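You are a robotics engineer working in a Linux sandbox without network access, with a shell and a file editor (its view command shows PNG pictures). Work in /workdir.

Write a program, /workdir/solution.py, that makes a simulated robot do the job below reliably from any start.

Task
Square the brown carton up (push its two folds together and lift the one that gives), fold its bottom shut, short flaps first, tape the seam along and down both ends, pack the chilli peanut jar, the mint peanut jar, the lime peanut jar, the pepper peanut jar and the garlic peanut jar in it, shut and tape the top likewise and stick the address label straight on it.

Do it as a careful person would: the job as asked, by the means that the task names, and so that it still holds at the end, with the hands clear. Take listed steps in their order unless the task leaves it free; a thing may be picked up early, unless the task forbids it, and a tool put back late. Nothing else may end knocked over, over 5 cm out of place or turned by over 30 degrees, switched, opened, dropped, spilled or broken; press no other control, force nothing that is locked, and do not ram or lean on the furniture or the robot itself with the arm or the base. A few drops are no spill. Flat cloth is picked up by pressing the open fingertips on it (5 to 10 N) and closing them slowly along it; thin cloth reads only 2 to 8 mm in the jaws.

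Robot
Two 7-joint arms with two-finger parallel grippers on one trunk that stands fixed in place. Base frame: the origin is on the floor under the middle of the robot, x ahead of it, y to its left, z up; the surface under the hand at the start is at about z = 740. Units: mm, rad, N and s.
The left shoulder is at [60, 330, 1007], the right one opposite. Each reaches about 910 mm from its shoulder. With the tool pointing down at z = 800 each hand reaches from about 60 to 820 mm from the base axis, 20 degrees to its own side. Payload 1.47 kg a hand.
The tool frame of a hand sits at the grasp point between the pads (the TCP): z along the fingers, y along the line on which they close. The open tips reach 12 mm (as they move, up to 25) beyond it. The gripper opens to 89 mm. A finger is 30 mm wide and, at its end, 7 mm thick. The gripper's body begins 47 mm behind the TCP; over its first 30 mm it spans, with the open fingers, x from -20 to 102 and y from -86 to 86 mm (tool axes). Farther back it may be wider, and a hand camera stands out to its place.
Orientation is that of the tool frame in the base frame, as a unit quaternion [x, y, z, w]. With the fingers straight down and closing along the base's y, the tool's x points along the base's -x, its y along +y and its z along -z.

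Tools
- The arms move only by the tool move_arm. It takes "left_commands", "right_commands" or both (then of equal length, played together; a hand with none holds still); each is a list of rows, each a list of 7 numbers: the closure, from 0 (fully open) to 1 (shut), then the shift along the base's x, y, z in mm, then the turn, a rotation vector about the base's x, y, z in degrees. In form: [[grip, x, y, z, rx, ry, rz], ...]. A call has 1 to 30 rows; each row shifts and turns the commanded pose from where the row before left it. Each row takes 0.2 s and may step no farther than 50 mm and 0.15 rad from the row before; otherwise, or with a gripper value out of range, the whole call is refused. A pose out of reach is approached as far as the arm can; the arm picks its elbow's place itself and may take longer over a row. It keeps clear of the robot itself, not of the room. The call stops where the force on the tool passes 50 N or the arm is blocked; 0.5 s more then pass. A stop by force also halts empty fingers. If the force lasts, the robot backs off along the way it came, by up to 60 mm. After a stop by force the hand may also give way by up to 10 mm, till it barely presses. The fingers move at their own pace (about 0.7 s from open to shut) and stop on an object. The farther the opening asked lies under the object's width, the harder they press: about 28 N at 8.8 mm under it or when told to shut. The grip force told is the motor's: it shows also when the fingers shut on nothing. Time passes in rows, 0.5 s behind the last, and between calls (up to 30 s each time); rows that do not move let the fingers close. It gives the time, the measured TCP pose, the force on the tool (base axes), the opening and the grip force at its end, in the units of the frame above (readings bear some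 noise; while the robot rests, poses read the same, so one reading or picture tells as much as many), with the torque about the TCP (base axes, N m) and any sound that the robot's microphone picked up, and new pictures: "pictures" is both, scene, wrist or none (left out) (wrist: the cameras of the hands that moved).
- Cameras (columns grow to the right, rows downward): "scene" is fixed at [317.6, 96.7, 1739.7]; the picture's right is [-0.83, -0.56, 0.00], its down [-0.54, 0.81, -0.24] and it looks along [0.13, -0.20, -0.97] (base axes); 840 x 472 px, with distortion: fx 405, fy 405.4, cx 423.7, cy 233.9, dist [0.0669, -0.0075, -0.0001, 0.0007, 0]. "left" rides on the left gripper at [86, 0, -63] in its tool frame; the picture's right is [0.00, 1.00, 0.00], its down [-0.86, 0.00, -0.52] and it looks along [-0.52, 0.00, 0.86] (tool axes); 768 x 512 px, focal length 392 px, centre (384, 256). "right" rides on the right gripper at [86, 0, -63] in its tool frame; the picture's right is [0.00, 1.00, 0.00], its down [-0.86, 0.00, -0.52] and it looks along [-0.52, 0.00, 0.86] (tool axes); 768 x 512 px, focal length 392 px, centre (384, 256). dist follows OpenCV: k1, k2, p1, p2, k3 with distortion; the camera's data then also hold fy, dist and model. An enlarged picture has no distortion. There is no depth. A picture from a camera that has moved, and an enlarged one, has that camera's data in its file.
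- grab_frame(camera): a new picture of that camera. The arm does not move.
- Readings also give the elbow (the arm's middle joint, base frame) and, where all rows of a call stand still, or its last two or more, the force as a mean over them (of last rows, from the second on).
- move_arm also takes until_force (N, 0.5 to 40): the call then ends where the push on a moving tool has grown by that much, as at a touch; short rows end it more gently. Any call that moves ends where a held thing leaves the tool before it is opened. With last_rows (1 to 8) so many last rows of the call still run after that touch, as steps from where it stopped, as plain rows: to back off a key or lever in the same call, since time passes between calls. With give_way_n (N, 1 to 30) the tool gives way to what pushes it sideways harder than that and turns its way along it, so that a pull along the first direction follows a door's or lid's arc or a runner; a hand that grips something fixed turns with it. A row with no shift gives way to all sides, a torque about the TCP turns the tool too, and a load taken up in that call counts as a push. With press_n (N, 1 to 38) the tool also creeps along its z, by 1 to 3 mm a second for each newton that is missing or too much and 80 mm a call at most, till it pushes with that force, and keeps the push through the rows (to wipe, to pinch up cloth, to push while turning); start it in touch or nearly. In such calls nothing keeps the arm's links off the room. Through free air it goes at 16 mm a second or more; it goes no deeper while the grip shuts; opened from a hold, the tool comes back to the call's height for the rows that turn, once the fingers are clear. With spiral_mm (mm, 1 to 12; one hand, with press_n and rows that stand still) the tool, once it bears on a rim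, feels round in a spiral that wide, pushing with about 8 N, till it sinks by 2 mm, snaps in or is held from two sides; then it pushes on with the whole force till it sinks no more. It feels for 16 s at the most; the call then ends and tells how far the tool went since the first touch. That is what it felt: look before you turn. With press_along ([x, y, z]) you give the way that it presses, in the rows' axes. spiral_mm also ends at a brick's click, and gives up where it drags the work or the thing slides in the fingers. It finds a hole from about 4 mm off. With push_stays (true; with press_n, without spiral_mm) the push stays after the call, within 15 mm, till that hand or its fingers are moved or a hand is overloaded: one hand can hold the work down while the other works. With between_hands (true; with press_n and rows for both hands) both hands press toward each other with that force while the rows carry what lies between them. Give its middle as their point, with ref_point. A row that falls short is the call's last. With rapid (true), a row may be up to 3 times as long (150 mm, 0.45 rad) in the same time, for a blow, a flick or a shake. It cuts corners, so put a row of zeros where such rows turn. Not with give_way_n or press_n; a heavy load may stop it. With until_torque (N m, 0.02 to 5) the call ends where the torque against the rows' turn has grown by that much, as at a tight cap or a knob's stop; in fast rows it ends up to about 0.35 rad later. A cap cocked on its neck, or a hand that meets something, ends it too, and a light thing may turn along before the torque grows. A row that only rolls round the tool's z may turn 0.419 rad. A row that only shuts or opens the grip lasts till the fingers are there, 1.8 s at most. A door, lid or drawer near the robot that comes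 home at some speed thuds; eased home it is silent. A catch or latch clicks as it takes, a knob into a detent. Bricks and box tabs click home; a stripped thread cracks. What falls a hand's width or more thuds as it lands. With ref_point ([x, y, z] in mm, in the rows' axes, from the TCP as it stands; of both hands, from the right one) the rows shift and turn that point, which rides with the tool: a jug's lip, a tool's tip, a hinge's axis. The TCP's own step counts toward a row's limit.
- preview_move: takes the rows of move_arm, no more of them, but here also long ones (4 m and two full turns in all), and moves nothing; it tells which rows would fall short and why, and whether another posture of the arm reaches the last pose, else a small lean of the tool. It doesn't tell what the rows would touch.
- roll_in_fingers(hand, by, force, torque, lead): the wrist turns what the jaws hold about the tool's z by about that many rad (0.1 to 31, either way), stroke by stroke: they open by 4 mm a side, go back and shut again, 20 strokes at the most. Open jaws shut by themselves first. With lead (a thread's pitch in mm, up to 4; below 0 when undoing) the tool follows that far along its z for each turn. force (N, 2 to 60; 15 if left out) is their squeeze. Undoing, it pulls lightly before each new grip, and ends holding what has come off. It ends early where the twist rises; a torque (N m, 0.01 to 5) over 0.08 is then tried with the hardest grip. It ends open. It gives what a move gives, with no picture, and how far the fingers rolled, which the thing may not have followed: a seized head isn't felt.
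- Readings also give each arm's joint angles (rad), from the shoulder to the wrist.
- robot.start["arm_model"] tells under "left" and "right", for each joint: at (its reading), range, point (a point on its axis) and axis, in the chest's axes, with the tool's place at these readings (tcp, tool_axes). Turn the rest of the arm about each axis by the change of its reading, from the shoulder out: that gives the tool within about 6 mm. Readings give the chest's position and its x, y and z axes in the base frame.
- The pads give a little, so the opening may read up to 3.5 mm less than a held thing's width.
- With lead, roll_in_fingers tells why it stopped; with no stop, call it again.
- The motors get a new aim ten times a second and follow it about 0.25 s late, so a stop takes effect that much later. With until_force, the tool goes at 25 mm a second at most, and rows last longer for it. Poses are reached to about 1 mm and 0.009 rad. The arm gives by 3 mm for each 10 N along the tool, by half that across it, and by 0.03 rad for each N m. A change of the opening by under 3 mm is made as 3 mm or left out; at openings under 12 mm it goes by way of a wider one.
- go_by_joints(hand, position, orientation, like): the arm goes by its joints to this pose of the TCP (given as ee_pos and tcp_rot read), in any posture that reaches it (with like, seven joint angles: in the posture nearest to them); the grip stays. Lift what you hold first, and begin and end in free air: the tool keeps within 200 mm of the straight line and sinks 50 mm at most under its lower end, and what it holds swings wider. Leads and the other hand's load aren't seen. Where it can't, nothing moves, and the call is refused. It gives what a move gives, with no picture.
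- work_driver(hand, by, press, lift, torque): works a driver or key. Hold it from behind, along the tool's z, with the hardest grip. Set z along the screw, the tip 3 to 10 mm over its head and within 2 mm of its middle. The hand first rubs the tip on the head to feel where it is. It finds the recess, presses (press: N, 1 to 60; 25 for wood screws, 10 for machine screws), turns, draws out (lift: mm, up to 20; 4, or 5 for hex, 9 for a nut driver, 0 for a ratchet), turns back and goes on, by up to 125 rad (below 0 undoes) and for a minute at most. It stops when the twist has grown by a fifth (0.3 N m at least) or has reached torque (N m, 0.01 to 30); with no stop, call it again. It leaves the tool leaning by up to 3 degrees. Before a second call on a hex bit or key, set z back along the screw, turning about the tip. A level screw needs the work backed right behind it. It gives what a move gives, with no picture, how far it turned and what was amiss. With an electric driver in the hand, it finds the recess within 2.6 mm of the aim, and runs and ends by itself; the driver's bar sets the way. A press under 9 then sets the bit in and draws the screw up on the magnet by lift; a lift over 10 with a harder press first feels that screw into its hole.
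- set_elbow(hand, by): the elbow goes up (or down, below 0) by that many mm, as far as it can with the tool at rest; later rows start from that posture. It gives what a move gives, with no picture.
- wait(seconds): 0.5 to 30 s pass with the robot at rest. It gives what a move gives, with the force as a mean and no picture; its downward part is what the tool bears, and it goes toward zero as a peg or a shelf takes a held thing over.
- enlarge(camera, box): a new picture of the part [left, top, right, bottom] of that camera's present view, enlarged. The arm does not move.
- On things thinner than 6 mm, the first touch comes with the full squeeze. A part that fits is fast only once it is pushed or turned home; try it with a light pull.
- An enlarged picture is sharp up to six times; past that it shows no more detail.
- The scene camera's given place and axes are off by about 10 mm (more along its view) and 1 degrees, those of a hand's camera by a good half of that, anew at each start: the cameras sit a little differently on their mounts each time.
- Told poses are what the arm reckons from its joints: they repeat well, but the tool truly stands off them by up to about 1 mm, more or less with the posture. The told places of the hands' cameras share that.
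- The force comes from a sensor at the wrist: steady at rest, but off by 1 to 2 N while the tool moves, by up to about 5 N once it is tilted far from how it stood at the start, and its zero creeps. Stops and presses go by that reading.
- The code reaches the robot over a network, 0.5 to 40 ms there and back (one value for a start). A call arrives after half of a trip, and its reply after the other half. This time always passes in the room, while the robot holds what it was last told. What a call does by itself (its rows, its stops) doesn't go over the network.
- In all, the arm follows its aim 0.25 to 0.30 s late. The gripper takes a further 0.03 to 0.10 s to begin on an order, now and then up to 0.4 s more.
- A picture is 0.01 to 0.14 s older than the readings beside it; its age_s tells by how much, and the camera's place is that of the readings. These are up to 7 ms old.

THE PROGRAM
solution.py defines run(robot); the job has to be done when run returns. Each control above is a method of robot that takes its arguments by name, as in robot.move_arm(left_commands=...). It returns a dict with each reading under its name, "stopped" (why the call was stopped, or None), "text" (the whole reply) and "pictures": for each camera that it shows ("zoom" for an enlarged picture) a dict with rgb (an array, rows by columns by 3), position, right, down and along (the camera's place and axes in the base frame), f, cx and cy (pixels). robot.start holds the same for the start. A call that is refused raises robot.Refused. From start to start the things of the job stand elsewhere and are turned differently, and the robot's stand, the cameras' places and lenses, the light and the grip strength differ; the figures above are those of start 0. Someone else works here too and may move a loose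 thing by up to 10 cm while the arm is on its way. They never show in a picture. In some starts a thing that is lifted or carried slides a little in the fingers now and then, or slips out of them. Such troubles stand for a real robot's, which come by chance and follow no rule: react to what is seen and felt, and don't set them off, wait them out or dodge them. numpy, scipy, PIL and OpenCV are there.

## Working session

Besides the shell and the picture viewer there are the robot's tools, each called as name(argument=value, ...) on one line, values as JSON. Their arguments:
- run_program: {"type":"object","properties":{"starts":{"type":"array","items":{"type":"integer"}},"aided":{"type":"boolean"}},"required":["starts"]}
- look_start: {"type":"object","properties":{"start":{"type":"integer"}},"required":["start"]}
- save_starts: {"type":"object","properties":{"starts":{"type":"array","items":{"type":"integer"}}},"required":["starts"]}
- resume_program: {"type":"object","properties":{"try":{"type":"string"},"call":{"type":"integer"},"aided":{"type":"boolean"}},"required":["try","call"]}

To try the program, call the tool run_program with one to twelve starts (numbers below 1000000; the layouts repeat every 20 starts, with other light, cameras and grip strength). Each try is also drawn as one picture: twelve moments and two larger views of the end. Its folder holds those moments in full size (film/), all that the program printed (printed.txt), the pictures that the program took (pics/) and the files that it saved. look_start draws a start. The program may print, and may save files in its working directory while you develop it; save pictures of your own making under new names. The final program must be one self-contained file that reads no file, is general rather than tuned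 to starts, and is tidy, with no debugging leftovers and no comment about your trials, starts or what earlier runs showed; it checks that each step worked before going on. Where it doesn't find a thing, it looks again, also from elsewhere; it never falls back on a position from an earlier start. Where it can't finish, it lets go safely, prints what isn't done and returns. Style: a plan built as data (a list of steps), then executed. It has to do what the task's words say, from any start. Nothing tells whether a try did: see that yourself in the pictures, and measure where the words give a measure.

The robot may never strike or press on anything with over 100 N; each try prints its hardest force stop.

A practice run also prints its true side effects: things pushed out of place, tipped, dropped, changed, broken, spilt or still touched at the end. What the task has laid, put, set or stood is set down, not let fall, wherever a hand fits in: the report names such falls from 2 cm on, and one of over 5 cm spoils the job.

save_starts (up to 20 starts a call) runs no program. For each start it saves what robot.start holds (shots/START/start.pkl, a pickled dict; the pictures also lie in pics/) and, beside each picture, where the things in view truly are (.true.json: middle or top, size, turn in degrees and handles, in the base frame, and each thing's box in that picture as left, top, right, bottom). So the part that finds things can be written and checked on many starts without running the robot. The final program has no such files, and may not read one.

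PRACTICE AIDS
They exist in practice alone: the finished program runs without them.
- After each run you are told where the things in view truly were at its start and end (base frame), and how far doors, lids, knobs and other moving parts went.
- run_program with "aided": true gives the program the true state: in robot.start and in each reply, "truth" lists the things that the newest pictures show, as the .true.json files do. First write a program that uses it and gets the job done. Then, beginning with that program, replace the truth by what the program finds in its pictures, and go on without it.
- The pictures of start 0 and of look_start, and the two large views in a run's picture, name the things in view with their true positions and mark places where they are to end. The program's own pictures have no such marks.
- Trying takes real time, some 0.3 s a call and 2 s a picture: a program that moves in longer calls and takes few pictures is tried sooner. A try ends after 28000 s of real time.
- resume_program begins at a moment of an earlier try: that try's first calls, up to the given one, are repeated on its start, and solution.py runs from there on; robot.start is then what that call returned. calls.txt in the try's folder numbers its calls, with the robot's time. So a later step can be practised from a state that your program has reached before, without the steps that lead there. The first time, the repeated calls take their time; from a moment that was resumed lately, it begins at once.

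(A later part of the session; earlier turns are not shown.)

run_program(starts=[40,47,50,41,42,43,44,45,46,48], aided=true)

```text
start 40: the program ran to its end; ended at 780 s after 417 calls; force stops 0; side effects: none; picture: runs/072_start40/film.png
truly, at the start (base frame, mm): brown carton middle [465.0, -140.0, 742.0], turned -89.0 degrees; chilli peanut jar middle [385.0, 168.0, 788.0], turned -102.0 degrees; brown carton inside top [421.0, -140.0, 838.0], turned -89.0 degrees; mint peanut jar middle [426.0, 73.0, 788.0], turned -93.0 degrees; lime peanut jar middle [477.0, 163.0, 788.0], turned -84.0 degrees; pepper peanut jar middle [518.0, 69.0, 788.0], turned -102.0 degrees; garlic peanut jar middle [568.0, 158.0, 788.0], turned -93.0 degrees; address label middle [688.0, 84.0, 815.0], turned -83.0 degrees; brown carton left wall middle [465.0, -120.0, 749.0], turned to 2.0 degrees (shut 90.0, open 0.0); brown carton left bottom flap middle [370.0, -121.0, 749.0], turned to 0.0 degrees (shut 90.0, open 0.0); brown carton front bottom flap middle [366.0, -141.0, 742.0], turned to 0.0 degrees (shut 90.0, open 0.0); brown carton left top flap middle [560.0, -118.0, 749.0], turned to 0.0 degrees (shut 90.0, open 0.0); brown carton back wall middle [468.0, -330.0, 752.0], turned to 178.0 degrees (shut 90.0, open 0.0); brown carton front top flap middle [564.0, -139.0, 742.0], turned to 0.0 degrees (shut 90.0, open 0.0); brown carton back bottom flap middle [369.0, -331.0, 752.0], turned to 0.0 degrees (shut 90.0, open 0.0); jar board middle [474.0, 117.0, 745.0], turned -93.0 degrees
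truly, at the end (base frame, mm): brown carton middle [445.0, -220.0, 792.0], turned 137.0 degrees; address label middle [479.0, -180.0, 845.0], turned -134.0 degrees; brown carton front top flap middle [478.0, -185.0, 843.0], turned to 90.2 degrees (shut 90.0, open 0.0); brown carton left top flap middle [558.0, -196.0, 839.0], turned to 89.9 degrees (shut 90.0, open 0.0); brown carton back top flap middle [540.0, -110.0, 843.0], turned to 90.2 degrees (shut 90.0, open 0.0); brown carton right top flap middle [460.0, -99.0, 839.0], turned to 89.9 degrees (shut 90.0, open 0.0); brown carton right wall middle [424.0, -67.0, 792.0], turned to 88.1 degrees (shut 90.0, open 0.0); brown carton left wall middle [595.0, -227.0, 792.0], turned to 88.1 degrees (shut 90.0, open 0.0); brown carton back wall middle [573.0, -75.0, 792.0], turned to 91.9 degrees (shut 90.0, open 0.0); jar board middle [474.0, 117.0, 745.0], turned -93.0 degrees; label feeder middle [714.0, 87.0, 777.0], turned -83.0 degrees; leaflet middle [836.0, -247.0, 873.0], turned -99.0 degrees; red tape gun middle [489.0, -516.0, 769.0], turned -12.0 degrees
truly, parts that move: brown carton left wall turns from 90 (shut) to 0 (open) degrees: 2 at the start, 2 to 128.3 on the way, 88.1 at the end; brown carton left bottom flap turns from 90 (shut) to 0 (open) degrees: 0 at the start, -0.4 to 90 on the way, 89.8 at the end; brown carton front bottom flap turns from 90 (shut) to 0 (open) degrees: 0 at the start, -6.4 to 90.3 on the way, 90 at the end; brown carton left top flap turns from 90 (shut) to 0 (open) degrees: 0 at the start, -0.1 to 90.6 on the way, 89.9 at the end; brown carton back wall turns from 90 (shut) to 0 (open) degrees: 178 at the start, 51.7 to 178 on the way, 91.9 at the end; brown carton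 front top flap turns from 90 (shut) to 0 (open) degrees: 0 at the start, -0.3 to 90.3 on the way, 90.2 at the end; brown carton back bottom flap turns from 90 (shut) to 0 (open) degrees: 0 at the start, -6.3 to 90.3 on the way, 90 at the end; brown carton back top flap turns from 90 (shut) to 0 (open) degrees: 0 at the start, 0 to 90.3 on the way, 90.2 at the end

start 47: the program ran to its end; ended at 780 s after 414 calls; force stops 0; side effects: none; picture: runs/072_start47/film.png
truly, at the start (base frame, mm): brown carton middle [500.0, -157.0, 742.0], turned -89.0 degrees; chilli peanut jar middle [369.0, 176.0, 788.0], turned -106.0 degrees; brown carton inside top [455.0, -158.0, 838.0], turned -89.0 degrees; mint peanut jar middle [404.0, 79.0, 788.0], turned -97.0 degrees; lime peanut jar middle [461.0, 165.0, 788.0], turned -88.0 degrees; pepper peanut jar middle [495.0, 69.0, 788.0], turned -106.0 degrees; garlic peanut jar middle [552.0, 154.0, 788.0], turned -97.0 degrees; address label middle [683.0, 86.0, 815.0], turned -84.0 degrees; brown carton left bottom flap middle [404.0, -139.0, 749.0], turned to 0.0 degrees (shut 90.0, open 0.0); brown carton left wall middle [499.0, -137.0, 749.0], turned to 2.0 degrees (shut 90.0, open 0.0); brown carton front bottom flap middle [401.0, -159.0, 742.0], turned to 0.0 degrees (shut 90.0, open 0.0); brown carton left top flap middle [594.0, -135.0, 749.0], turned to 0.0 degrees (shut 90.0, open 0.0); brown carton front top flap middle [599.0, -155.0, 742.0], turned to 0.0 degrees (shut 90.0, open 0.0); jar board middle [455.0, 120.0, 745.0], turned -97.0 degrees; brown carton back bottom flap middle [404.0, -349.0, 752.0], turned to 0.0 degrees (shut 90.0, open 0.0); brown carton back wall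 middle [503.0, -347.0, 752.0], turned to 178.0 degrees (shut 90.0, open 0.0)
truly, at the end (base frame, mm): brown carton middle [448.0, -221.0, 792.0], turned 137.0 degrees; address label middle [482.0, -179.0, 845.0], turned -133.0 degrees; brown carton front top flap middle [481.0, -185.0, 843.0], turned to 90.2 degrees (shut 90.0, open 0.0); brown carton left top flap middle [561.0, -196.0, 839.0], turned to 89.9 degrees (shut 90.0, open 0.0); brown carton back top flap middle [542.0, -110.0, 843.0], turned to 90.2 degrees (shut 90.0, open 0.0); brown carton right top flap middle [462.0, -100.0, 839.0], turned to 89.9 degrees (shut 90.0, open 0.0); brown carton right wall middle [426.0, -68.0, 792.0], turned to 88.0 degrees (shut 90.0, open 0.0); brown carton left wall middle [597.0, -227.0, 792.0], turned to 88.0 degrees (shut 90.0, open 0.0); brown carton back wall middle [575.0, -75.0, 792.0], turned to 92.0 degrees (shut 90.0, open 0.0); jar board middle [455.0, 120.0, 745.0], turned -97.0 degrees; label feeder middle [709.0, 88.0, 777.0], turned -84.0 degrees; leaflet middle [854.0, -238.0, 873.0], turned -85.0 degrees; red tape gun middle [512.0, -534.0, 769.0], turned -15.0 degrees
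truly, parts that move: brown carton left bottom flap turns from 90 (shut) to 0 (open) degrees: 0 at the start, 0 to 90 on the way, 89.8 at the end; brown carton left wall turns from 90 (shut) to 0 (open) degrees: 2 at the start, 2 to 128.3 on the way, 88 at the end; brown carton front bottom flap turns from 90 (shut) to 0 (open) degrees: 0 at the start, -4.8 to 90.3 on the way, 90 at the end; brown carton left top flap turns from 90 (shut) to 0 (open) degrees: 0 at the start, -0.3 to 91 on the way, 89.9 at the end; brown carton front top flap turns from 90 (shut) to 0 (open) degrees: 0 at the start, 0 to 90.3 on the way, 90.2 at the end; brown carton back bottom flap turns from 90 (shut) to 0 (open) degrees: 0 at the start, -4.3 to 90.3 on the way, 90 at the end; brown carton back wall turns from 90 (shut) to 0 (open) degrees: 178 at the start, 51.7 to 178 on the way, 92 at the end; brown carton back top flap turns from 90 (shut) to 0 (open) degrees: 0 at the start, 0 to 90.3 on the way, 90.2 at the end

start 50: the program ran to its end; ended at 66 s after 33 calls; force stops 1, the hardest at 76 N; side effects: none; picture: runs/072_start50/film.png
truly, at the start (base frame, mm): brown carton middle [477.0, -149.0, 742.0], turned -65.0 degrees; chilli peanut jar middle [372.0, 175.0, 788.0], turned -103.0 degrees; brown carton inside top [436.0, -168.0, 838.0], turned -65.0 degrees; mint peanut jar middle [411.0, 80.0, 788.0], turned -94.0 degrees; lime peanut jar middle [464.0, 168.0, 788.0], turned -85.0 degrees; pepper peanut jar middle [503.0, 73.0, 788.0], turned -103.0 degrees; garlic peanut jar middle [556.0, 161.0, 788.0], turned -94.0 degrees; address label middle [694.0, 107.0, 815.0], turned -114.0 degrees; jar board middle [460.0, 122.0, 745.0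], turned -94.0 degrees; brown carton left bottom flap middle [382.0, -170.0, 749.0], turned to 0.0 degrees (shut 90.0, open 0.0); brown carton front bottom flap middle [387.0, -190.0, 742.0], turned to 0.0 degrees (shut 90.0, open 0.0); brown carton left wall middle [468.0, -131.0, 749.0], turned to 2.0 degrees (shut 90.0, open 0.0); brown carton left top flap middle [555.0, -91.0, 749.0], turned to 0.0 degrees (shut 90.0, open 0.0); brown carton front top flap middle [567.0, -108.0, 742.0], turned to 0.0 degrees (shut 90.0, open 0.0); brown carton back bottom flap middle [467.0, -363.0, 752.0], turned to 0.0 degrees (shut 90.0, open 0.0); label feeder middle [718.0, 97.0, 777.0], turned -114.0 degrees
truly, at the end (base frame, mm): brown carton middle [443.0, -87.0, 799.0], turned -64.0 degrees; chilli peanut jar middle [372.0, 175.0, 788.0], turned -103.0 degrees; brown carton inside top [409.0, -126.0, 893.0], turned -64.0 degrees; mint peanut jar middle [411.0, 80.0, 788.0], turned -94.0 degrees; lime peanut jar middle [464.0, 168.0, 788.0], turned -85.0 degrees; pepper peanut jar middle [500.0, 86.0, 788.0], turned -97.0 degrees; garlic peanut jar middle [556.0, 161.0, 788.0], turned -94.0 degrees; address label middle [694.0, 107.0, 815.0], turned -114.0 degrees; brown carton right wall middle [533.0, -273.0, 759.0], turned to 2.0 degrees (shut 90.0, open 0.0); brown carton back wall middle [525.0, -256.0, 770.0], turned to 178.0 degrees (shut 90.0, open 0.0); brown carton right bottom flap middle [448.0, -314.0, 758.0], turned to 1.2 degrees (shut 90.0, open 0.0); brown carton back bottom flap middle [436.0, -299.0, 769.0], turned to -1.0 degrees (shut 90.0, open 0.0); brown carton right top flap middle [619.0, -232.0, 762.0], turned to 0.9 degrees (shut 90.0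, open 0.0); brown carton back top flap middle [614.0, -214.0, 774.0], turned to -0.7 degrees (shut 90.0, open 0.0); red tape gun middle [494.0, -546.0, 769.0], turned -7.0 degrees; brown carton left wall middle [435.0, -71.0, 810.0], turned to 2.0 degrees (shut 90.0, open 0.0)
truly, parts that move: brown carton left bottom flap turns from 90 (shut) to 0 (open) degrees: 0 at the start, 0 to 0.9 on the way, 0.9 at the end; brown carton front bottom flap turns from 90 (shut) to 0 (open) degrees: 0 at the start, 0 to 0 on the way, 0 at the end; brown carton left wall turns from 90 (shut) to 0 (open) degrees: 2 at the start, 2 to 2 on the way, 2 at the end; brown carton left top flap turns from 90 (shut) to 0 (open) degrees: 0 at the start, -1.9 to 0 on the way, -1.9 at the end; brown carton front top flap turns from 90 (shut) to 0 (open) degrees: 0 at the start, 0 to 0 on the way, 0 at the end; brown carton back bottom flap turns from 90 (shut) to 0 (open) degrees: 0 at the start, -1 to 0 on the way, -1 at the end; brown carton back wall turns from 90 (shut) to 0 (open) degrees: 178 at the start, 178 to 178 on the way, 178 at the end; brown carton back top flap turns from 90 (shut) to 0 (open) degrees: 0 at the start, -0.7 to 0 on the way, -0.7 at the end

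start 41: the program ran to its end; ended at 476 s after 260 calls; force stops 0; side effects: none; picture: runs/072_start41/film.png
truly, at the start (base frame, mm): brown carton middle [506.0, -117.0, 742.0], turned -86.0 degrees; chilli peanut jar middle [387.0, 189.0, 788.0], turned -108.0 degrees; brown carton inside top [462.0, -119.0, 838.0], turned -86.0 degrees; mint peanut jar middle [418.0, 91.0, 788.0], turned -99.0 degrees; lime peanut jar middle [478.0, 175.0, 788.0], turned -90.0 degrees; pepper peanut jar middle [509.0, 77.0, 788.0], turned -108.0 degrees; garlic peanut jar middle [569.0, 161.0, 788.0], turned -99.0 degrees; address label middle [690.0, 71.0, 815.0], turned -91.0 degrees; brown carton left bottom flap middle [410.0, -103.0, 749.0], turned to 0.0 degrees (shut 90.0, open 0.0); brown carton front bottom flap middle [408.0, -123.0, 742.0], turned to 0.0 degrees (shut 90.0, open 0.0); brown carton left wall middle [505.0, -97.0, 749.0], turned to 2.0 degrees (shut 90.0, open 0.0); jar board middle [471.0, 129.0, 745.0], turned -99.0 degrees; brown carton left top flap middle [600.0, -90.0, 749.0], turned to 0.0 degrees (shut 90.0, open 0.0); brown carton back bottom flap middle [420.0, -312.0, 752.0], turned to 0.0 degrees (shut 90.0, open 0.0); brown carton back wall middle [519.0, -306.0, 752.0], turned to 178.0 degrees (shut 90.0, open 0.0); brown carton front top flap middle [605.0, -110.0, 742.0], turned to 0.0 degrees (shut 90.0, open 0.0)
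truly, at the end (base frame, mm): brown carton middle [341.0, -175.0, 792.0], turned 109.0 degrees; chilli peanut jar middle [455.0, -209.0, 785.0], turned -118.0 degrees; brown carton inside top [432.0, -145.0, 748.0], turned 109.0 degrees; mint peanut jar middle [433.0, -139.0, 783.0], turned -141.0 degrees; lime peanut jar middle [492.0, 278.0, 766.0], turned 21.0 degrees; pepper peanut jar middle [491.0, 106.0, 788.0], turned -97.0 degrees; garlic peanut jar middle [569.0, 161.0, 788.0], turned -99.0 degrees; address label middle [690.0, 71.0, 815.0], turned -91.0 degrees; brown carton left top flap middle [468.0, -252.0, 887.0], turned to 0.5 degrees (shut 90.0, open 0.0); brown carton right top flap middle [394.0, -31.0, 887.0], turned to -0.1 degrees (shut 90.0, open 0.0); brown carton front top flap middle [341.0, -175.0, 891.0], turned to 1.1 degrees (shut 90.0, open 0.0); brown carton back top flap middle [521.0, -108.0, 891.0], turned to 1.3 degrees (shut 90.0, open 0.0); brown carton left wall middle [469.0, -252.0, 792.0], turned to 88.0 degrees (shut 90.0, open 0.0); jar board middle [471.0, 129.0, 745.0], turned -99.0 degrees; label feeder middle [716.0, 70.0, 777.0], turned -91.0 degrees; red tape gun middle [479.0, -541.0, 769.0], turned -7.0 degrees
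truly, parts that move: brown carton left bottom flap turns from 90 (shut) to 0 (open) degrees: 0 at the start, -0.2 to 90 on the way, 89.8 at the end; brown carton front bottom flap turns from 90 (shut) to 0 (open) degrees: 0 at the start, -5.3 to 90.3 on the way, 90.1 at the end; brown carton left wall turns from 90 (shut) to 0 (open) degrees: 2 at the start, 2 to 128.4 on the way, 88 at the end; brown carton left top flap turns from 90 (shut) to 0 (open) degrees: 0 at the start, 0 to 0.5 on the way, 0.5 at the end; brown carton back bottom flap turns from 90 (shut) to 0 (open) degrees: 0 at the start, -4.9 to 90.3 on the way, 90.1 at the end; brown carton back wall turns from 90 (shut) to 0 (open) degrees: 178 at the start, 51.6 to 178 on the way, 92 at the end; brown carton front top flap turns from 90 (shut) to 0 (open) degrees: 0 at the start, 0 to 1.2 on the way, 1.1 at the end; brown carton back top flap turns from 90 (shut) to 0 (open) degrees: 0 at the start, 0 to 3.1 on the way, 1.3 at the end

start 42: the program ran to its end; ended at 531 s after 288 calls; force stops 0; side effects: none; picture: runs/072_start42/film.png
truly, at the start (base frame, mm): brown carton middle [467.0, -127.0, 742.0], turned -84.0 degrees; chilli peanut jar middle [382.0, 171.0, 788.0], turned -105.0 degrees; brown carton inside top [422.0, -132.0, 838.0], turned -84.0 degrees; mint peanut jar middle [418.0, 74.0, 788.0], turned -96.0 degrees; lime peanut jar middle [473.0, 161.0, 788.0], turned -87.0 degrees; pepper peanut jar middle [509.0, 65.0, 788.0], turned -105.0 degrees; garlic peanut jar middle [565.0, 151.0, 788.0], turned -96.0 degrees; address label middle [697.0, 82.0, 815.0], turned -84.0 degrees; jar board middle [468.0, 115.0, 745.0], turned -96.0 degrees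; brown carton left bottom flap middle [370.0, -118.0, 749.0], turned to 0.0 degrees (shut 90.0, open 0.0); brown carton front bottom flap middle [368.0, -138.0, 742.0], turned to 0.0 degrees (shut 90.0, open 0.0); brown carton left wall middle [464.0, -107.0, 749.0], turned to 2.0 degrees (shut 90.0, open 0.0); brown carton back bottom flap middle [389.0, -327.0, 752.0], turned to 0.0 degrees (shut 90.0, open 0.0); brown carton left top flap middle [559.0, -97.0, 749.0], turned to 0.0 degrees (shut 90.0, open 0.0); brown carton front top flap middle [565.0, -117.0, 742.0], turned to 0.0 degrees (shut 90.0, open 0.0); label feeder middle [723.0, 85.0, 777.0], turned -84.0 degrees
truly, at the end (base frame, mm): brown carton middle [343.0, -175.0, 792.0], turned 109.0 degrees; chilli peanut jar middle [461.0, -209.0, 785.0], turned -113.0 degrees; mint peanut jar middle [437.0, -139.0, 785.0], turned -136.0 degrees; lime peanut jar middle [416.0, -79.0, 785.0], turned 23.0 degrees; pepper peanut jar middle [504.0, -149.0, 785.0], turned -10.0 degrees; garlic peanut jar middle [565.0, 151.0, 788.0], turned -96.0 degrees; address label middle [697.0, 82.0, 815.0], turned -84.0 degrees; brown carton back top flap middle [523.0, -107.0, 891.0], turned to 1.3 degrees (shut 90.0, open 0.0); brown carton left top flap middle [471.0, -251.0, 887.0], turned to 0.1 degrees (shut 90.0, open 0.0); brown carton right top flap middle [396.0, -30.0, 887.0], turned to -0.1 degrees (shut 90.0, open 0.0); brown carton front top flap middle [344.0, -174.0, 891.0], turned to 1.1 degrees (shut 90.0, open 0.0); brown carton back wall middle [524.0, -107.0, 792.0], turned to 92.0 degrees (shut 90.0, open 0.0); brown carton left wall middle [471.0, -251.0, 792.0], turned to 88.0 degrees (shut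 90.0, open 0.0); brown carton right wall middle [396.0, -30.0, 792.0], turned to 88.0 degrees (shut 90.0, open 0.0); red tape gun middle [502.0, -504.0, 769.0], turned 13.0 degrees; brown carton back bottom flap middle [479.0, -122.0, 742.0], turned to 90.1 degrees (shut 90.0, open 0.0)
truly, parts that move: brown carton left bottom flap turns from 90 (shut) to 0 (open) degrees: 0 at the start, 0 to 90 on the way, 89.8 at the end; brown carton front bottom flap turns from 90 (shut) to 0 (open) degrees: 0 at the start, -7.2 to 90.3 on the way, 90.1 at the end; brown carton left wall turns from 90 (shut) to 0 (open) degrees: 2 at the start, 2 to 128.3 on the way, 88 at the end; brown carton back bottom flap turns from 90 (shut) to 0 (open) degrees: 0 at the start, -6.7 to 90.3 on the way, 90.1 at the end; brown carton left top flap turns from 90 (shut) to 0 (open) degrees: 0 at the start, -0.1 to 0.2 on the way, 0.1 at the end; brown carton front top flap turns from 90 (shut) to 0 (open) degrees: 0 at the start, -1.3 to 1.1 on the way, 1.1 at the end; brown carton back wall turns from 90 (shut) to 0 (open) degrees: 178 at the start, 51.7 to 178 on the way, 92 at the end; brown carton back top flap turns from 90 (shut) to 0 (open) degrees: 0 at the start, 0 to 2.9 on the way, 1.3 at the end

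start 43: the program ran to its end; ended at 133 s after 79 calls; force stops 0; side effects: none; picture: runs/072_start43/film.png
truly, at the start (base frame, mm): brown carton middle [448.0, -146.0, 742.0], turned -100.0 degrees; chilli peanut jar middle [373.0, 166.0, 788.0], turned -99.0 degrees; brown carton inside top [404.0, -138.0, 838.0], turned -100.0 degrees; mint peanut jar middle [419.0, 74.0, 788.0], turned -90.0 degrees; lime peanut jar middle [465.0, 166.0, 788.0], turned -81.0 degrees; pepper peanut jar middle [511.0, 74.0, 788.0], turned -99.0 degrees; garlic peanut jar middle [557.0, 166.0, 788.0], turned -90.0 degrees; address label middle [683.0, 87.0, 815.0], turned -87.0 degrees; brown carton left bottom flap middle [358.0, -110.0, 749.0], turned to 0.0 degrees (shut 90.0, open 0.0); brown carton front bottom flap middle [351.0, -129.0, 742.0], turned to 0.0 degrees (shut 90.0, open 0.0); brown carton left wall middle [452.0, -127.0, 749.0], turned to 2.0 degrees (shut 90.0, open 0.0); jar board middle [465.0, 120.0, 745.0], turned -90.0 degrees; brown carton left top flap middle [545.0, -144.0, 749.0], turned to 0.0 degrees (shut 90.0, open 0.0); brown carton front top flap middle [545.0, -164.0, 742.0], turned to 0.0 degrees (shut 90.0, open 0.0); brown carton back bottom flap middle [317.0, -315.0, 752.0], turned to 0.0 degrees (shut 90.0, open 0.0); brown carton back wall middle [414.0, -333.0, 752.0], turned to 178.0 degrees (shut 90.0, open 0.0)
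truly, at the end (base frame, mm): brown carton middle [518.0, -77.0, 886.0], turned 163.0 degrees; chilli peanut jar middle [373.0, 166.0, 788.0], turned -99.0 degrees; brown carton inside top [490.0, -170.0, 931.0], turned 163.0 degrees; mint peanut jar middle [419.0, 74.0, 788.0], turned -90.0 degrees; lime peanut jar middle [465.0, 166.0, 788.0], turned -81.0 degrees; pepper peanut jar middle [511.0, 74.0, 788.0], turned -99.0 degrees; garlic peanut jar middle [557.0, 166.0, 788.0], turned -90.0 degrees; address label middle [683.0, 87.0, 815.0], turned -87.0 degrees; brown carton left bottom flap middle [600.0, -203.0, 981.0], turned to 0.0 degrees (shut 90.0, open 0.0); brown carton right bottom flap middle [377.0, -136.0, 981.0], turned to 1.1 degrees (shut 90.0, open 0.0); brown carton front bottom flap middle [518.0, -77.0, 985.0], turned to -0.0 degrees (shut 90.0, open 0.0); brown carton back bottom flap middle [459.0, -262.0, 985.0], turned to 0.1 degrees (shut 90.0, open 0.0); brown carton left wall middle [600.0, -203.0, 886.0], turned to 89.0 degrees (shut 90.0, open 0.0); brown carton right wall middle [376.0, -136.0, 886.0], turned to 89.0 degrees (shut 90.0, open 0.0); brown carton back wall middle [459.0, -262.0, 886.0], turned to 91.0 degrees (shut 90.0, open 0.0); brown carton left top flap middle [600.0, -203.0, 792.0], turned to 0.0 degrees (shut 90.0, open 0.0)
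truly, parts that move: brown carton left bottom flap turns from 90 (shut) to 0 (open) degrees: 0 at the start, 0 to 0 on the way, 0 at the end; brown carton front bottom flap turns from 90 (shut) to 0 (open) degrees: 0 at the start, 0 to 0 on the way, -0 at the end; brown carton left wall turns from 90 (shut) to 0 (open) degrees: 2 at the start, 2 to 128.3 on the way, 89 at the end; brown carton left top flap turns from 90 (shut) to 0 (open) degrees: 0 at the start, 0 to 0 on the way, 0 at the end; brown carton front top flap turns from 90 (shut) to 0 (open) degrees: 0 at the start, 0 to 0.1 on the way, 0.1 at the end; brown carton back bottom flap turns from 90 (shut) to 0 (open) degrees: 0 at the start, 0 to 0.1 on the way, 0.1 at the end; brown carton back wall turns from 90 (shut) to 0 (open) degrees: 178 at the start, 51.7 to 178 on the way, 91 at the end; brown carton back top flap turns from 90 (shut) to 0 (open) degrees: 0 at the start, 0 to 0.4 on the way, 0.4 at the end

start 44: the program ran to its end; ended at 790 s after 417 calls; force stops 0; side effects: none; picture: runs/072_start44/film.png
truly, at the start (base frame, mm): brown carton middle [490.0, -135.0, 742.0], turned -79.0 degrees; chilli peanut jar middle [372.0, 177.0, 788.0], turned -105.0 degrees; brown carton inside top [446.0, -143.0, 838.0], turned -79.0 degrees; mint peanut jar middle [409.0, 81.0, 788.0], turned -96.0 degrees; lime peanut jar middle [464.0, 168.0, 788.0], turned -87.0 degrees; pepper peanut jar middle [501.0, 72.0, 788.0], turned -105.0 degrees; garlic peanut jar middle [556.0, 159.0, 788.0], turned -96.0 degrees; address label middle [681.0, 124.0, 815.0], turned -91.0 degrees; brown carton left bottom flap middle [393.0, -133.0, 749.0], turned to 0.0 degrees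 (shut 90.0, open 0.0); brown carton front bottom flap middle [393.0, -154.0, 742.0], turned to 0.0 degrees (shut 90.0, open 0.0); brown carton left wall middle [486.0, -115.0, 749.0], turned to 2.0 degrees (shut 90.0, open 0.0); brown carton left top flap middle [579.0, -98.0, 749.0], turned to 0.0 degrees (shut 90.0, open 0.0); jar board middle [459.0, 122.0, 745.0], turned -96.0 degrees; brown carton front top flap middle [587.0, -117.0, 742.0], turned to 0.0 degrees (shut 90.0, open 0.0); brown carton back bottom flap middle [428.0, -340.0, 752.0], turned to 0.0 degrees (shut 90.0, open 0.0); brown carton back wall middle [525.0, -322.0, 752.0], turned to 178.0 degrees (shut 90.0, open 0.0)
truly, at the end (base frame, mm): brown carton middle [444.0, -222.0, 792.0], turned 137.0 degrees; address label middle [477.0, -182.0, 845.0], turned -133.0 degrees; brown carton front top flap middle [477.0, -187.0, 843.0], turned to 90.2 degrees (shut 90.0, open 0.0); brown carton left top flap middle [557.0, -197.0, 839.0], turned to 89.9 degrees (shut 90.0, open 0.0); brown carton back top flap middle [539.0, -112.0, 843.0], turned to 90.1 degrees (shut 90.0, open 0.0); brown carton right top flap middle [459.0, -101.0, 839.0], turned to 89.9 degrees (shut 90.0, open 0.0); brown carton right wall middle [423.0, -69.0, 792.0], turned to 88.0 degrees (shut 90.0, open 0.0); brown carton left wall middle [593.0, -229.0, 792.0], turned to 88.0 degrees (shut 90.0, open 0.0); brown carton back wall middle [572.0, -76.0, 792.0], turned to 92.0 degrees (shut 90.0, open 0.0); jar board middle [459.0, 122.0, 745.0], turned -96.0 degrees; label feeder middle [707.0, 123.0, 777.0], turned -91.0 degrees; leaflet middle [863.0, -219.0, 873.0], turned -83.0 degrees; red tape gun middle [495.0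, -515.0, 769.0], turned -22.0 degrees
truly, parts that move: brown carton left bottom flap turns from 90 (shut) to 0 (open) degrees: 0 at the start, 0 to 90 on the way, 89.8 at the end; brown carton front bottom flap turns from 90 (shut) to 0 (open) degrees: 0 at the start, -5 to 90.3 on the way, 90 at the end; brown carton left wall turns from 90 (shut) to 0 (open) degrees: 2 at the start, 2 to 127.6 on the way, 88 at the end; brown carton left top flap turns from 90 (shut) to 0 (open) degrees: 0 at the start, -0.1 to 91.2 on the way, 89.9 at the end; brown carton front top flap turns from 90 (shut) to 0 (open) degrees: 0 at the start, -0.6 to 90.3 on the way, 90.2 at the end; brown carton back bottom flap turns from 90 (shut) to 0 (open) degrees: 0 at the start, -4.5 to 90.3 on the way, 90 at the end; brown carton back wall turns from 90 (shut) to 0 (open) degrees: 178 at the start, 52.4 to 178 on the way, 92 at the end; brown carton right wall turns from 90 (shut) to 0 (open) degrees: 2 at the start, 2 to 92.6 on the way, 88 at the end

start 45: the program ran to its end; ended at 243 s after 120 calls; force stops 0; side effects: none; picture: runs/072_start45/film.png
truly, at the start (base frame, mm): brown carton middle [506.0, -149.0, 742.0], turned -85.0 degrees; chilli peanut jar middle [363.0, 168.0, 788.0], turned -98.0 degrees; brown carton inside top [462.0, -153.0, 838.0], turned -85.0 degrees; mint peanut jar middle [411.0, 77.0, 788.0], turned -89.0 degrees; lime peanut jar middle [455.0, 171.0, 788.0], turned -80.0 degrees; pepper peanut jar middle [503.0, 80.0, 788.0], turned -98.0 degrees; garlic peanut jar middle [547.0, 173.0, 788.0], turned -89.0 degrees; address label middle [696.0, 90.0, 815.0], turned -98.0 degrees; brown carton left bottom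 flap middle [410.0, -137.0, 749.0], turned to 0.0 degrees (shut 90.0, open 0.0); brown carton front bottom flap middle [408.0, -158.0, 742.0], turned to 0.0 degrees (shut 90.0, open 0.0); brown carton left wall middle [505.0, -129.0, 749.0], turned to 2.0 degrees (shut 90.0, open 0.0); jar board middle [456.0, 125.0, 745.0], turned -89.0 degrees; brown carton back bottom flap middle [424.0, -347.0, 752.0], turned to 0.0 degrees (shut 90.0, open 0.0); brown carton left top flap middle [599.0, -121.0, 749.0], turned to 0.0 degrees (shut 90.0, open 0.0); brown carton front top flap middle [605.0, -141.0, 742.0], turned to 0.0 degrees (shut 90.0, open 0.0); brown carton back wall middle [522.0, -339.0, 752.0], turned to 178.0 degrees (shut 90.0, open 0.0)
truly, at the end (base frame, mm): brown carton middle [578.0, -73.0, 886.0], turned 137.0 degrees; chilli peanut jar middle [363.0, 168.0, 788.0], turned -98.0 degrees; brown carton inside top [512.0, -144.0, 931.0], turned 137.0 degrees; mint peanut jar middle [411.0, 77.0, 788.0], turned -89.0 degrees; lime peanut jar middle [455.0, 171.0, 788.0], turned -80.0 degrees; pepper peanut jar middle [503.0, 80.0, 788.0], turned -98.0 degrees; garlic peanut jar middle [547.0, 173.0, 788.0], turned -89.0 degrees; address label middle [696.0, 90.0, 815.0], turned -98.0 degrees; brown carton right bottom flap middle [459.0, -96.0, 934.0], turned to 89.0 degrees (shut 90.0, open 0.0); brown carton front bottom flap middle [552.0, -101.0, 966.0], turned to 53.0 degrees (shut 90.0, open 0.0); brown carton right wall middle [425.0, -62.0, 886.0], turned to 88.2 degrees (shut 90.0, open 0.0); brown carton back bottom flap middle [468.0, -182.0, 966.0], turned to 53.0 degrees (shut 90.0, open 0.0); red tape gun middle [465.0, -527.0,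 769.0], turned 5.0 degrees; brown carton left bottom flap middle [561.0, -188.0, 934.0], turned to 89.0 degrees (shut 90.0, open 0.0); brown carton back wall middle [442.0, -210.0, 886.0], turned to 91.8 degrees (shut 90.0, open 0.0); brown carton right top flap middle [426.0, -62.0, 792.0], turned to 0.8 degrees (shut 90.0, open 0.0)
truly, parts that move: brown carton left bottom flap turns from 90 (shut) to 0 (open) degrees: 0 at the start, -0.3 to 90 on the way, 89 at the end; brown carton front bottom flap turns from 90 (shut) to 0 (open) degrees: 0 at the start, -4.9 to 90.2 on the way, 53 at the end; brown carton left wall turns from 90 (shut) to 0 (open) degrees: 2 at the start, 2 to 127.8 on the way, 88.1 at the end; brown carton back bottom flap turns from 90 (shut) to 0 (open) degrees: 0 at the start, -4.4 to 90.3 on the way, 53 at the end; brown carton left top flap turns from 90 (shut) to 0 (open) degrees: 0 at the start, 0 to 0.1 on the way, 0.1 at the end; brown carton front top flap turns from 90 (shut) to 0 (open) degrees: 0 at the start, -1.6 to 0.2 on the way, -1.6 at the end; brown carton back wall turns from 90 (shut) to 0 (open) degrees: 178 at the start, 52.2 to 178 on the way, 91.8 at the end; brown carton back top flap turns from 90 (shut) to 0 (open) degrees: 0 at the start, 0 to 3.5 on the way, 2.4 at the end

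start 46: the program ran to its end; ended at 847 s after 446 calls; force stops 0; side effects: none; picture: runs/072_start46/film.png
truly, at the start (base frame, mm): brown carton middle [448.0, -125.0, 742.0], turned -79.0 degrees; chilli peanut jar middle [353.0, 171.0, 788.0], turned -101.0 degrees; brown carton inside top [404.0, -133.0, 838.0], turned -79.0 degrees; mint peanut jar middle [395.0, 77.0, 788.0], turned -92.0 degrees; lime peanut jar middle [445.0, 168.0, 788.0], turned -83.0 degrees; pepper peanut jar middle [487.0, 74.0, 788.0], turned -101.0 degrees; garlic peanut jar middle [537.0, 164.0, 788.0], turned -92.0 degrees; address label middle [691.0, 98.0, 815.0], turned -87.0 degrees; brown carton left bottom flap middle [351.0, -123.0, 749.0], turned to 0.0 degrees (shut 90.0, open 0.0); brown carton left wall middle [444.0, -105.0, 749.0], turned to 2.0 degrees (shut 90.0, open 0.0); brown carton front bottom flap middle [351.0, -144.0, 742.0], turned to 0.0 degrees (shut 90.0, open 0.0); jar board middle [443.0, 122.0, 745.0], turned -92.0 degrees; brown carton left top flap middle [538.0, -88.0, 749.0], turned to 0.0 degrees (shut 90.0, open 0.0); brown carton front top flap middle [545.0, -107.0, 742.0], turned to 0.0 degrees (shut 90.0, open 0.0); brown carton back bottom flap middle [386.0, -330.0, 752.0], turned to 0.0 degrees (shut 90.0, open 0.0); brown carton back wall middle [484.0, -312.0, 752.0], turned to 178.0 degrees (shut 90.0, open 0.0)
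truly, at the end (base frame, mm): brown carton middle [449.0, -220.0, 792.0], turned 138.0 degrees; address label middle [480.0, -178.0, 845.0], turned -133.0 degrees; brown carton front top flap middle [481.0, -184.0, 843.0], turned to 90.1 degrees (shut 90.0, open 0.0); brown carton left top flap middle [561.0, -193.0, 839.0], turned to 89.9 degrees (shut 90.0, open 0.0); brown carton back top flap middle [542.0, -108.0, 843.0], turned to 90.1 degrees (shut 90.0, open 0.0); brown carton right top flap middle [462.0, -99.0, 839.0], turned to 89.9 degrees (shut 90.0, open 0.0); brown carton right wall middle [425.0, -67.0, 792.0], turned to 88.1 degrees (shut 90.0, open 0.0); brown carton left wall middle [598.0, -224.0, 792.0], turned to 88.1 degrees (shut 90.0, open 0.0); brown carton back wall middle [574.0, -72.0, 792.0], turned to 91.9 degrees (shut 90.0, open 0.0); jar board middle [443.0, 122.0, 745.0], turned -92.0 degrees; label feeder middle [717.0, 99.0, 777.0], turned -87.0 degrees; leaflet middle [841.0, -190.0, 873.0], turned -90.0 degrees; red tape gun middle [482.0, -527.0, 769.0], turned 15.0 degrees
truly, parts that move: brown carton left bottom flap turns from 90 (shut) to 0 (open) degrees: 0 at the start, -0.1 to 90 on the way, 89.8 at the end; brown carton left wall turns from 90 (shut) to 0 (open) degrees: 2 at the start, 2 to 128.1 on the way, 88.1 at the end; brown carton front bottom flap turns from 90 (shut) to 0 (open) degrees: 0 at the start, -3.5 to 90.3 on the way, 90 at the end; brown carton left top flap turns from 90 (shut) to 0 (open) degrees: 0 at the start, -0.2 to 90.6 on the way, 89.9 at the end; brown carton front top flap turns from 90 (shut) to 0 (open) degrees: 0 at the start, -1.2 to 90.3 on the way, 90.1 at the end; brown carton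 back bottom flap turns from 90 (shut) to 0 (open) degrees: 0 at the start, -3.2 to 90.3 on the way, 90 at the end; brown carton back wall turns from 90 (shut) to 0 (open) degrees: 178 at the start, 51.9 to 178 on the way, 91.9 at the end; brown carton back top flap turns from 90 (shut) to 0 (open) degrees: 0 at the start, 0 to 90.3 on the way, 90.1 at the end

start 48: the program ran to its end; ended at 821 s after 441 calls; force stops 0; side effects: none; picture: runs/072_start48/film.png
truly, at the start (base frame, mm): brown carton middle [444.0, -131.0, 742.0], turned -84.0 degrees; chilli peanut jar middle [347.0, 170.0, 788.0], turned -102.0 degrees; brown carton inside top [399.0, -135.0, 838.0], turned -84.0 degrees; mint peanut jar middle [389.0, 76.0, 788.0], turned -93.0 degrees; lime peanut jar middle [439.0, 166.0, 788.0], turned -84.0 degrees; pepper peanut jar middle [481.0, 72.0, 788.0], turned -102.0 degrees; garlic peanut jar middle [531.0, 162.0, 788.0], turned -93.0 degrees; address label middle [673.0, 81.0, 815.0], turned -96.0 degrees; brown carton left wall middle [442.0, -111.0, 749.0], turned to 2.0 degrees (shut 90.0, open 0.0); brown carton left bottom flap middle [347.0, -120.0, 749.0], turned to 0.0 degrees (shut 90.0, open 0.0); brown carton left top flap middle [536.0, -102.0, 749.0], turned to 0.0 degrees (shut 90.0, open 0.0); brown carton front bottom flap middle [345.0, -141.0, 742.0], turned to 0.0 degrees (shut 90.0, open 0.0); brown carton front top flap middle [542.0, -122.0, 742.0], turned to 0.0 degrees (shut 90.0, open 0.0); jar board middle [437.0, 120.0, 745.0], turned -93.0 degrees; brown carton back wall middle [462.0, -320.0, 752.0], turned to 178.0 degrees (shut 90.0, open 0.0); brown carton back bottom flap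 middle [364.0, -330.0, 752.0], turned to 0.0 degrees (shut 90.0, open 0.0)
truly, at the end (base frame, mm): brown carton middle [446.0, -220.0, 792.0], turned 137.0 degrees; address label middle [480.0, -179.0, 845.0], turned -133.0 degrees; brown carton front top flap middle [479.0, -185.0, 843.0], turned to 90.2 degrees (shut 90.0, open 0.0); brown carton left top flap middle [559.0, -196.0, 839.0], turned to 89.9 degrees (shut 90.0, open 0.0); brown carton back top flap middle [541.0, -110.0, 843.0], turned to 90.2 degrees (shut 90.0, open 0.0); brown carton right top flap middle [461.0, -100.0, 839.0], turned to 89.9 degrees (shut 90.0, open 0.0); brown carton right wall middle [425.0, -68.0, 792.0], turned to 88.0 degrees (shut 90.0, open 0.0); brown carton left wall middle [595.0, -228.0, 792.0], turned to 88.0 degrees (shut 90.0, open 0.0); brown carton back wall middle [574.0, -75.0, 792.0], turned to 92.0 degrees (shut 90.0, open 0.0); jar board middle [437.0, 120.0, 745.0], turned -93.0 degrees; label feeder middle [699.0, 78.0, 777.0], turned -96.0 degrees; red tape gun middle [504.0, -508.0, 769.0], turned 7.0 degrees; leaflet middle [870.0, -247.0, 873.0], turned -91.0 degrees
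truly, parts that move: brown carton left wall turns from 90 (shut) to 0 (open) degrees: 2 at the start, 2 to 128.3 on the way, 88 at the end; brown carton left bottom flap turns from 90 (shut) to 0 (open) degrees: 0 at the start, -0.1 to 90 on the way, 89.8 at the end; brown carton left top flap turns from 90 (shut) to 0 (open) degrees: 0 at the start, -0.5 to 91.1 on the way, 89.9 at the end; brown carton front bottom flap turns from 90 (shut) to 0 (open) degrees: 0 at the start, -3.6 to 90.3 on the way, 90 at the end; brown carton front top flap turns from 90 (shut) to 0 (open) degrees: 0 at the start, -1.2 to 90.3 on the way, 90.2 at the end; brown carton back wall turns from 90 (shut) to 0 (open) degrees: 178 at the start, 51.7 to 178 on the way, 92 at the end; brown carton back bottom flap turns from 90 (shut) to 0 (open) degrees: 0 at the start, -3.6 to 90.3 on the way, 90 at the end; brown carton back top flap turns from 90 (shut) to 0 (open) degrees: 0 at the start, 0 to 90.3 on the way, 90.2 at the end
```

```bash
cd /workdir; cat > my/why.sh <<'E'
#!/bin/bash
# usage: my/why.sh RUN [n] : troubles and ends of all the starts of a run
for d in /workdir/runs/$1_start*; do echo "--- $(basename $d)"; grep -E "Trying|refused|leant|thud|passed its|blocked|FAILED|Stopped|out of reach" $d/log.txt | cut -c1-190; done
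E
chmod +x my/why.sh; my/why.sh 072; for s in 50 43 45; do echo "=== $s"; grep -B14 -A3 FAILED runs/072_start$s/log.txt | grep -v "^\[7\]" | cut -c1-210; done
```

```text
--- 072_start40
   refused it found no way there; nothing moved [0.64, 0.57, 0.45, 1.2, -0.56, 1.36, -1.71]
--- 072_start41
Trying again: the lime jar is not between the fingers.
   [243 move_arm] heard: thud | stopped in row 4 (left hand): the held thing left the tool
FAILED pack the lime peanut jar | the lime jar is not to be seen
Stopped: the lime jar is not to be seen.
--- 072_start42
   refused it found no way there; nothing moved [0.65, 0.6, 0.45, 1.16, -0.56, 1.39, -1.68]
   [281 move_arm] left hand out of reach, approached as far as the arm can: row 4 (row 4: the arm is stretched; short by 14.0 mm and 0.105 rad)
FAILED pack the pepper peanut jar | a pose is out of reach
Stopped: a pose is out of reach.
   [287 move_arm] left hand out of reach, approached as far as the arm can: row 5 (row 5: the arm is stretched; short by 8.0 mm and 0.0 rad)
--- 072_start43
   [73 move_arm] right hand out of reach, approached as far as the arm can: row 3 (row 3: the arm is stretched; short by 17.0 mm and 0.017 rad)
FAILED square the carton for shutting its bottom | a pose is out of reach
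Stopped: a pose is out of reach.
   [79 move_arm] right hand out of reach, approached as far as the arm can: row 3 (row 3: the arm is stretched; short by 8.0 mm and 0.0 rad)
--- 072_start44
--- 072_start45
FAILED tape its bottom | the roller is not to be seen over the seam
Stopped: the roller is not to be seen over the seam.
--- 072_start46
   [247 move_arm] heard: thud | stopped in row 6 (left hand): the held thing left the tool
Trying again: the mint jar has slipped out of the fingers.
--- 072_start47
   refused it found no way there; nothing moved [0.65, 0.61, 0.45, 1.15, -0.57, 1.38, -1.72]
--- 072_start48
--- 072_start50
   [27 move_arm] heard: thud | stopped in row 4 (right hand): the force on the tool passed its limit at 76 N (the readings are from after the stop)
FAILED open the flat carton | stopped in row 4 (right hand): the force on the tool passed its limit at 76 N (the readings are from after the stop); the commanded pose is now the measured one
Stopped: stopped in row 4 (right hand): the force on the tool passed its limit at 76 N (the readings are from after the stop); the commanded pose is now the measured one.
=== 50
== 0 find the things 7 t 13 [0.35, 0.38, 0.02, 1.3, 0.02, 1.38, -0.33] [0.02, 0.21, -0.33, 1.59, 0.46, 1.29, -1.46]
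[14] see flat carton [ 476.7 -146.6  740. ] 23.4 fit 0.80 moved 5 err [0.8 2.3 0. ] -1.6 0.8s
   lane 0
[19] squeeze 7.0 l p[  0.9 118.   26.5] F[-0.3  9.9  3.5] w0.0 r p[  -1.4 -312.6   32. ] F[ -0.3 -10.1  -0.1] w0.0
[20] squeeze 11.0 l p[  1.2 117.3  26.5] F[-2.1 18.   7.5] w0.0 r p[  -3.2 -312.6   32.6] F[ -0.2 -14.9  -0.1] w0.0
   [27 move_arm] heard: thud | stopped in row 4 (right hand): the force on the tool passed its limit at 76 N (the readings are from after the stop)
FAILED open the flat carton | stopped in row 4 (right hand): the force on the tool passed its limit at 76 N (the readings are from after the stop); the commanded pose is now the measured one
[27]  l p[431.1 -43.6 962.7] F[ 0.2  0.1 -0.1] w0.0 r p[ 559.3 -328.   781.2] F[-0.7  0.6  1.7] w0.0
   q [0.65, 0.31, 0.19, 1.64, -0.11, 1.34, 1.28] [0.04, 0.39, -0.04, 2.11, 0.1, 0.65, 1.07]
   [30] carton [443, -88, 801] yaw -64 tilt 12 in [412, -126, 895]  Bb=-1 Rb=1 Bt=-1 Lt=-2 Rt=1 Bw=178 Lw=2 Rw=2
=== 43
[20] squeeze 11.0 l p[  1.9 119.9  26. ] F[-0.8 15.3  4.3] w0.0 r p[  -1.  -310.7   32. ] F[ -1.  -19.1   3.6] w0.0
[21] squeeze 12.3 l p[  1.7 120.   26. ] F[-0.3 17.2  4.1] w0.0 r p[  -0.5 -310.5   32. ] F[ -1.7 -21.5   5.3] w0.0
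[30] along -1.8 l p[  1.5  28.6 256.7] F[0.7 0.9 6.7] w0.0 r p[   0.7 -194.7   28.1] F[-1.4 -2.9  2.7] w0.0
   [33 move_arm] stopped in row 5 (right hand): touch
== 1 open the flat carton 43 t 84 [0.55, 0.27, 0.2, 1.59, -0.09, 1.31, 0.57] [0.04, -0.38, 0.08, 2.41, 0.66, 1.02, 1.56]
[48] half 93.5 l p[  4.4 122.    7.2] F[ 0.1  6.4 -0.7] w0.0 r p[   3.4 -120.3    7.7] F[ 0.1 -6.6 -1.1] w0.0
[50] down l p[  4.  121.6   7.3] F[ 0.   5.3 -0.5] w0.0 r p[   3.3 -120.5    8.2] F[-0.1 -6.1 -0.3] w0.0
[54] half 93.5 l p[ -3.2 122.3   7. ] F[0.1 7.6 1.3] w0.0 r p[  -5.8 -122.9    6.7] F[-1.3 -8.5 -0.2] w0.0
[57] down l p[  8.9 122.    4.7] F[ 1.7  9.8 -2. ] w0.0 r p[   8.4 -119.3    7.1] F[-0.1 -7.6  4.4] w0.0
== 2 stand it bottom up 60 t 118 [-0.02, 0.24, 0.35, 1.68, 0.94, 1.26, -0.41] [0.03, -0.5, -0.47, 2.38, 0.79, 1.28, -0.44]
[66] see carton [ 489.4 -169.1  933.5] -16.9 fit 0.35 moved 1 err [0.7 0.6 0. ] 0.1 0.5s
[69] see carton [ 489.7 -168.9  933.5] -16.8 fit 0.38 moved 1 err [0.9 0.9 0. ] 0.2 0.5s
[72] see carton [ 487.8 -168.1  933.5] -16.9 fit 0.37 moved 3 err [-1.1  1.1  0. ] 0.1 0.5s
   [73 move_arm] right hand out of reach, approached as far as the arm can: row 3 (row 3: the arm is stretched; short by 17.0 mm and 0.017 rad)
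FAILED square the carton for shutting its bottom | a pose is out of reach
[73]  l p[ 427.9 -133.7 1224.9] F[-0.  -0.1  0.4] w55.6 r p[ 633.9 -206.6 1223.1] F[ 0.5  0.2 -0.2] w56.1
   q [0.35, 0.47, 0.69, 0.85, 0.05, 1.65, -0.93] [0.06, 0.68, 0.1, 0.34, 0.23, 1.97, -1.02]
   [76] carton [518, -77, 886] yaw 163 tilt 90 in [490, -170, 931]  Bb=0 Fb=-0 Lb=0 Rb=1 Lt=0 Bw=91 Lw=89 Rw=89
=== 45
[80] short l p[-88.9  10.1  72. ] F[-4.9 -0.4  2.6] w0.0 r p[ 80. -14.  75.] F[5.4 0.5 2.2] w0.0
[81] short l p[-66.2  13.6  38.7] F[-1.8  3.1 10.2] w0.0 r p[ 58.6 -24.1  39.6] F[ 0.5 -3.1 13. ] w0.0
[82] spread l p[-66.8  10.8  27.4] F[0.6 0.1 3.4] w0.0 r p[  2.1 -21.9  23.8] F[1.8 0.4 2.7] w72.0
[84] left long l p[-71.6  51.3  45.1] F[-3.1  2.8  5.9] w0.0 r p[  1.5 -22.4  24.5] F[ 0.6 -2.3  4.5] w72.3
[86] right long l p[-69.9  51.7  33.9] F[-1.4  4.  10.4] w0.0 r p[ 50.4 -42.5  37.2] F[ 1.2 -2.5  4.6] w0.0
[89] held l p[-68.2  -0.5  29.1] F[-6.6  2.1 16.1] w0.0 r p[ 50.4 -42.3  33. ] F[ 1.9 -1.7  4.7] w0.0
[90] right off l p[-68.1  -1.2  29.2] F[-8.1  1.6 16.5] w0.0 r p[  78.4 -152.5  173.2] F[-0.1 -0.  -0.4] w0.0
== 4 fold its bottom shut 90 t 183 [0.32, 0.25, 0.56, 1.86, -0.23, 0.81, -1.32] [0.02, -0.35, -0.2, 2.07, 0.4, 1.35, 2.03]
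[94] see tape gun [ 367.8 -552.5  769. ] 4.7 fit 0.90 moved 4 err [-3.3 -0.2  0. ] -0.3 0.7s
[98] gun r p[ 412.6 -548.7  828.9] F[-0.1 -0.2 -4.4] w21.9
== 5 take the tape gun 100 t 206 [0.32, 0.25, 0.56, 1.86, -0.23, 0.8, -1.32] [0.01, 0.48, -0.49, 1.29, 1.31, 1.54, -1.13]
   seam [-0.  -3.   3.5] -2.25 0.354
[105] see roller [ 507.1 -146.9  968.5] -44.3 fit -0.48 moved 8  0.2s
   roller -0.48 aside 7.9 longer 4.9
FAILED tape its bottom | the roller is not to be seen over the seam
[105]  l p[ 458.1 -103.5  962.6] F[-4.9  5.7 18.8] w0.0 r p[ 569.  -211.8 1143.7] F[ 0. -0.  0.] w21.9
   q [0.32, 0.25, 0.56, 1.87, -0.23, 0.8, -1.32] [0.4, -0.26, -0.38, 2.1, 0.91, 0.88, -1.12]
   [108] carton [578, -84, 886] yaw 136 tilt 90 in [510, -154, 931]  Bb=90 Fb=90 Lb=90 Rb=90 Rt=1 Bw=92 Rw=88
```

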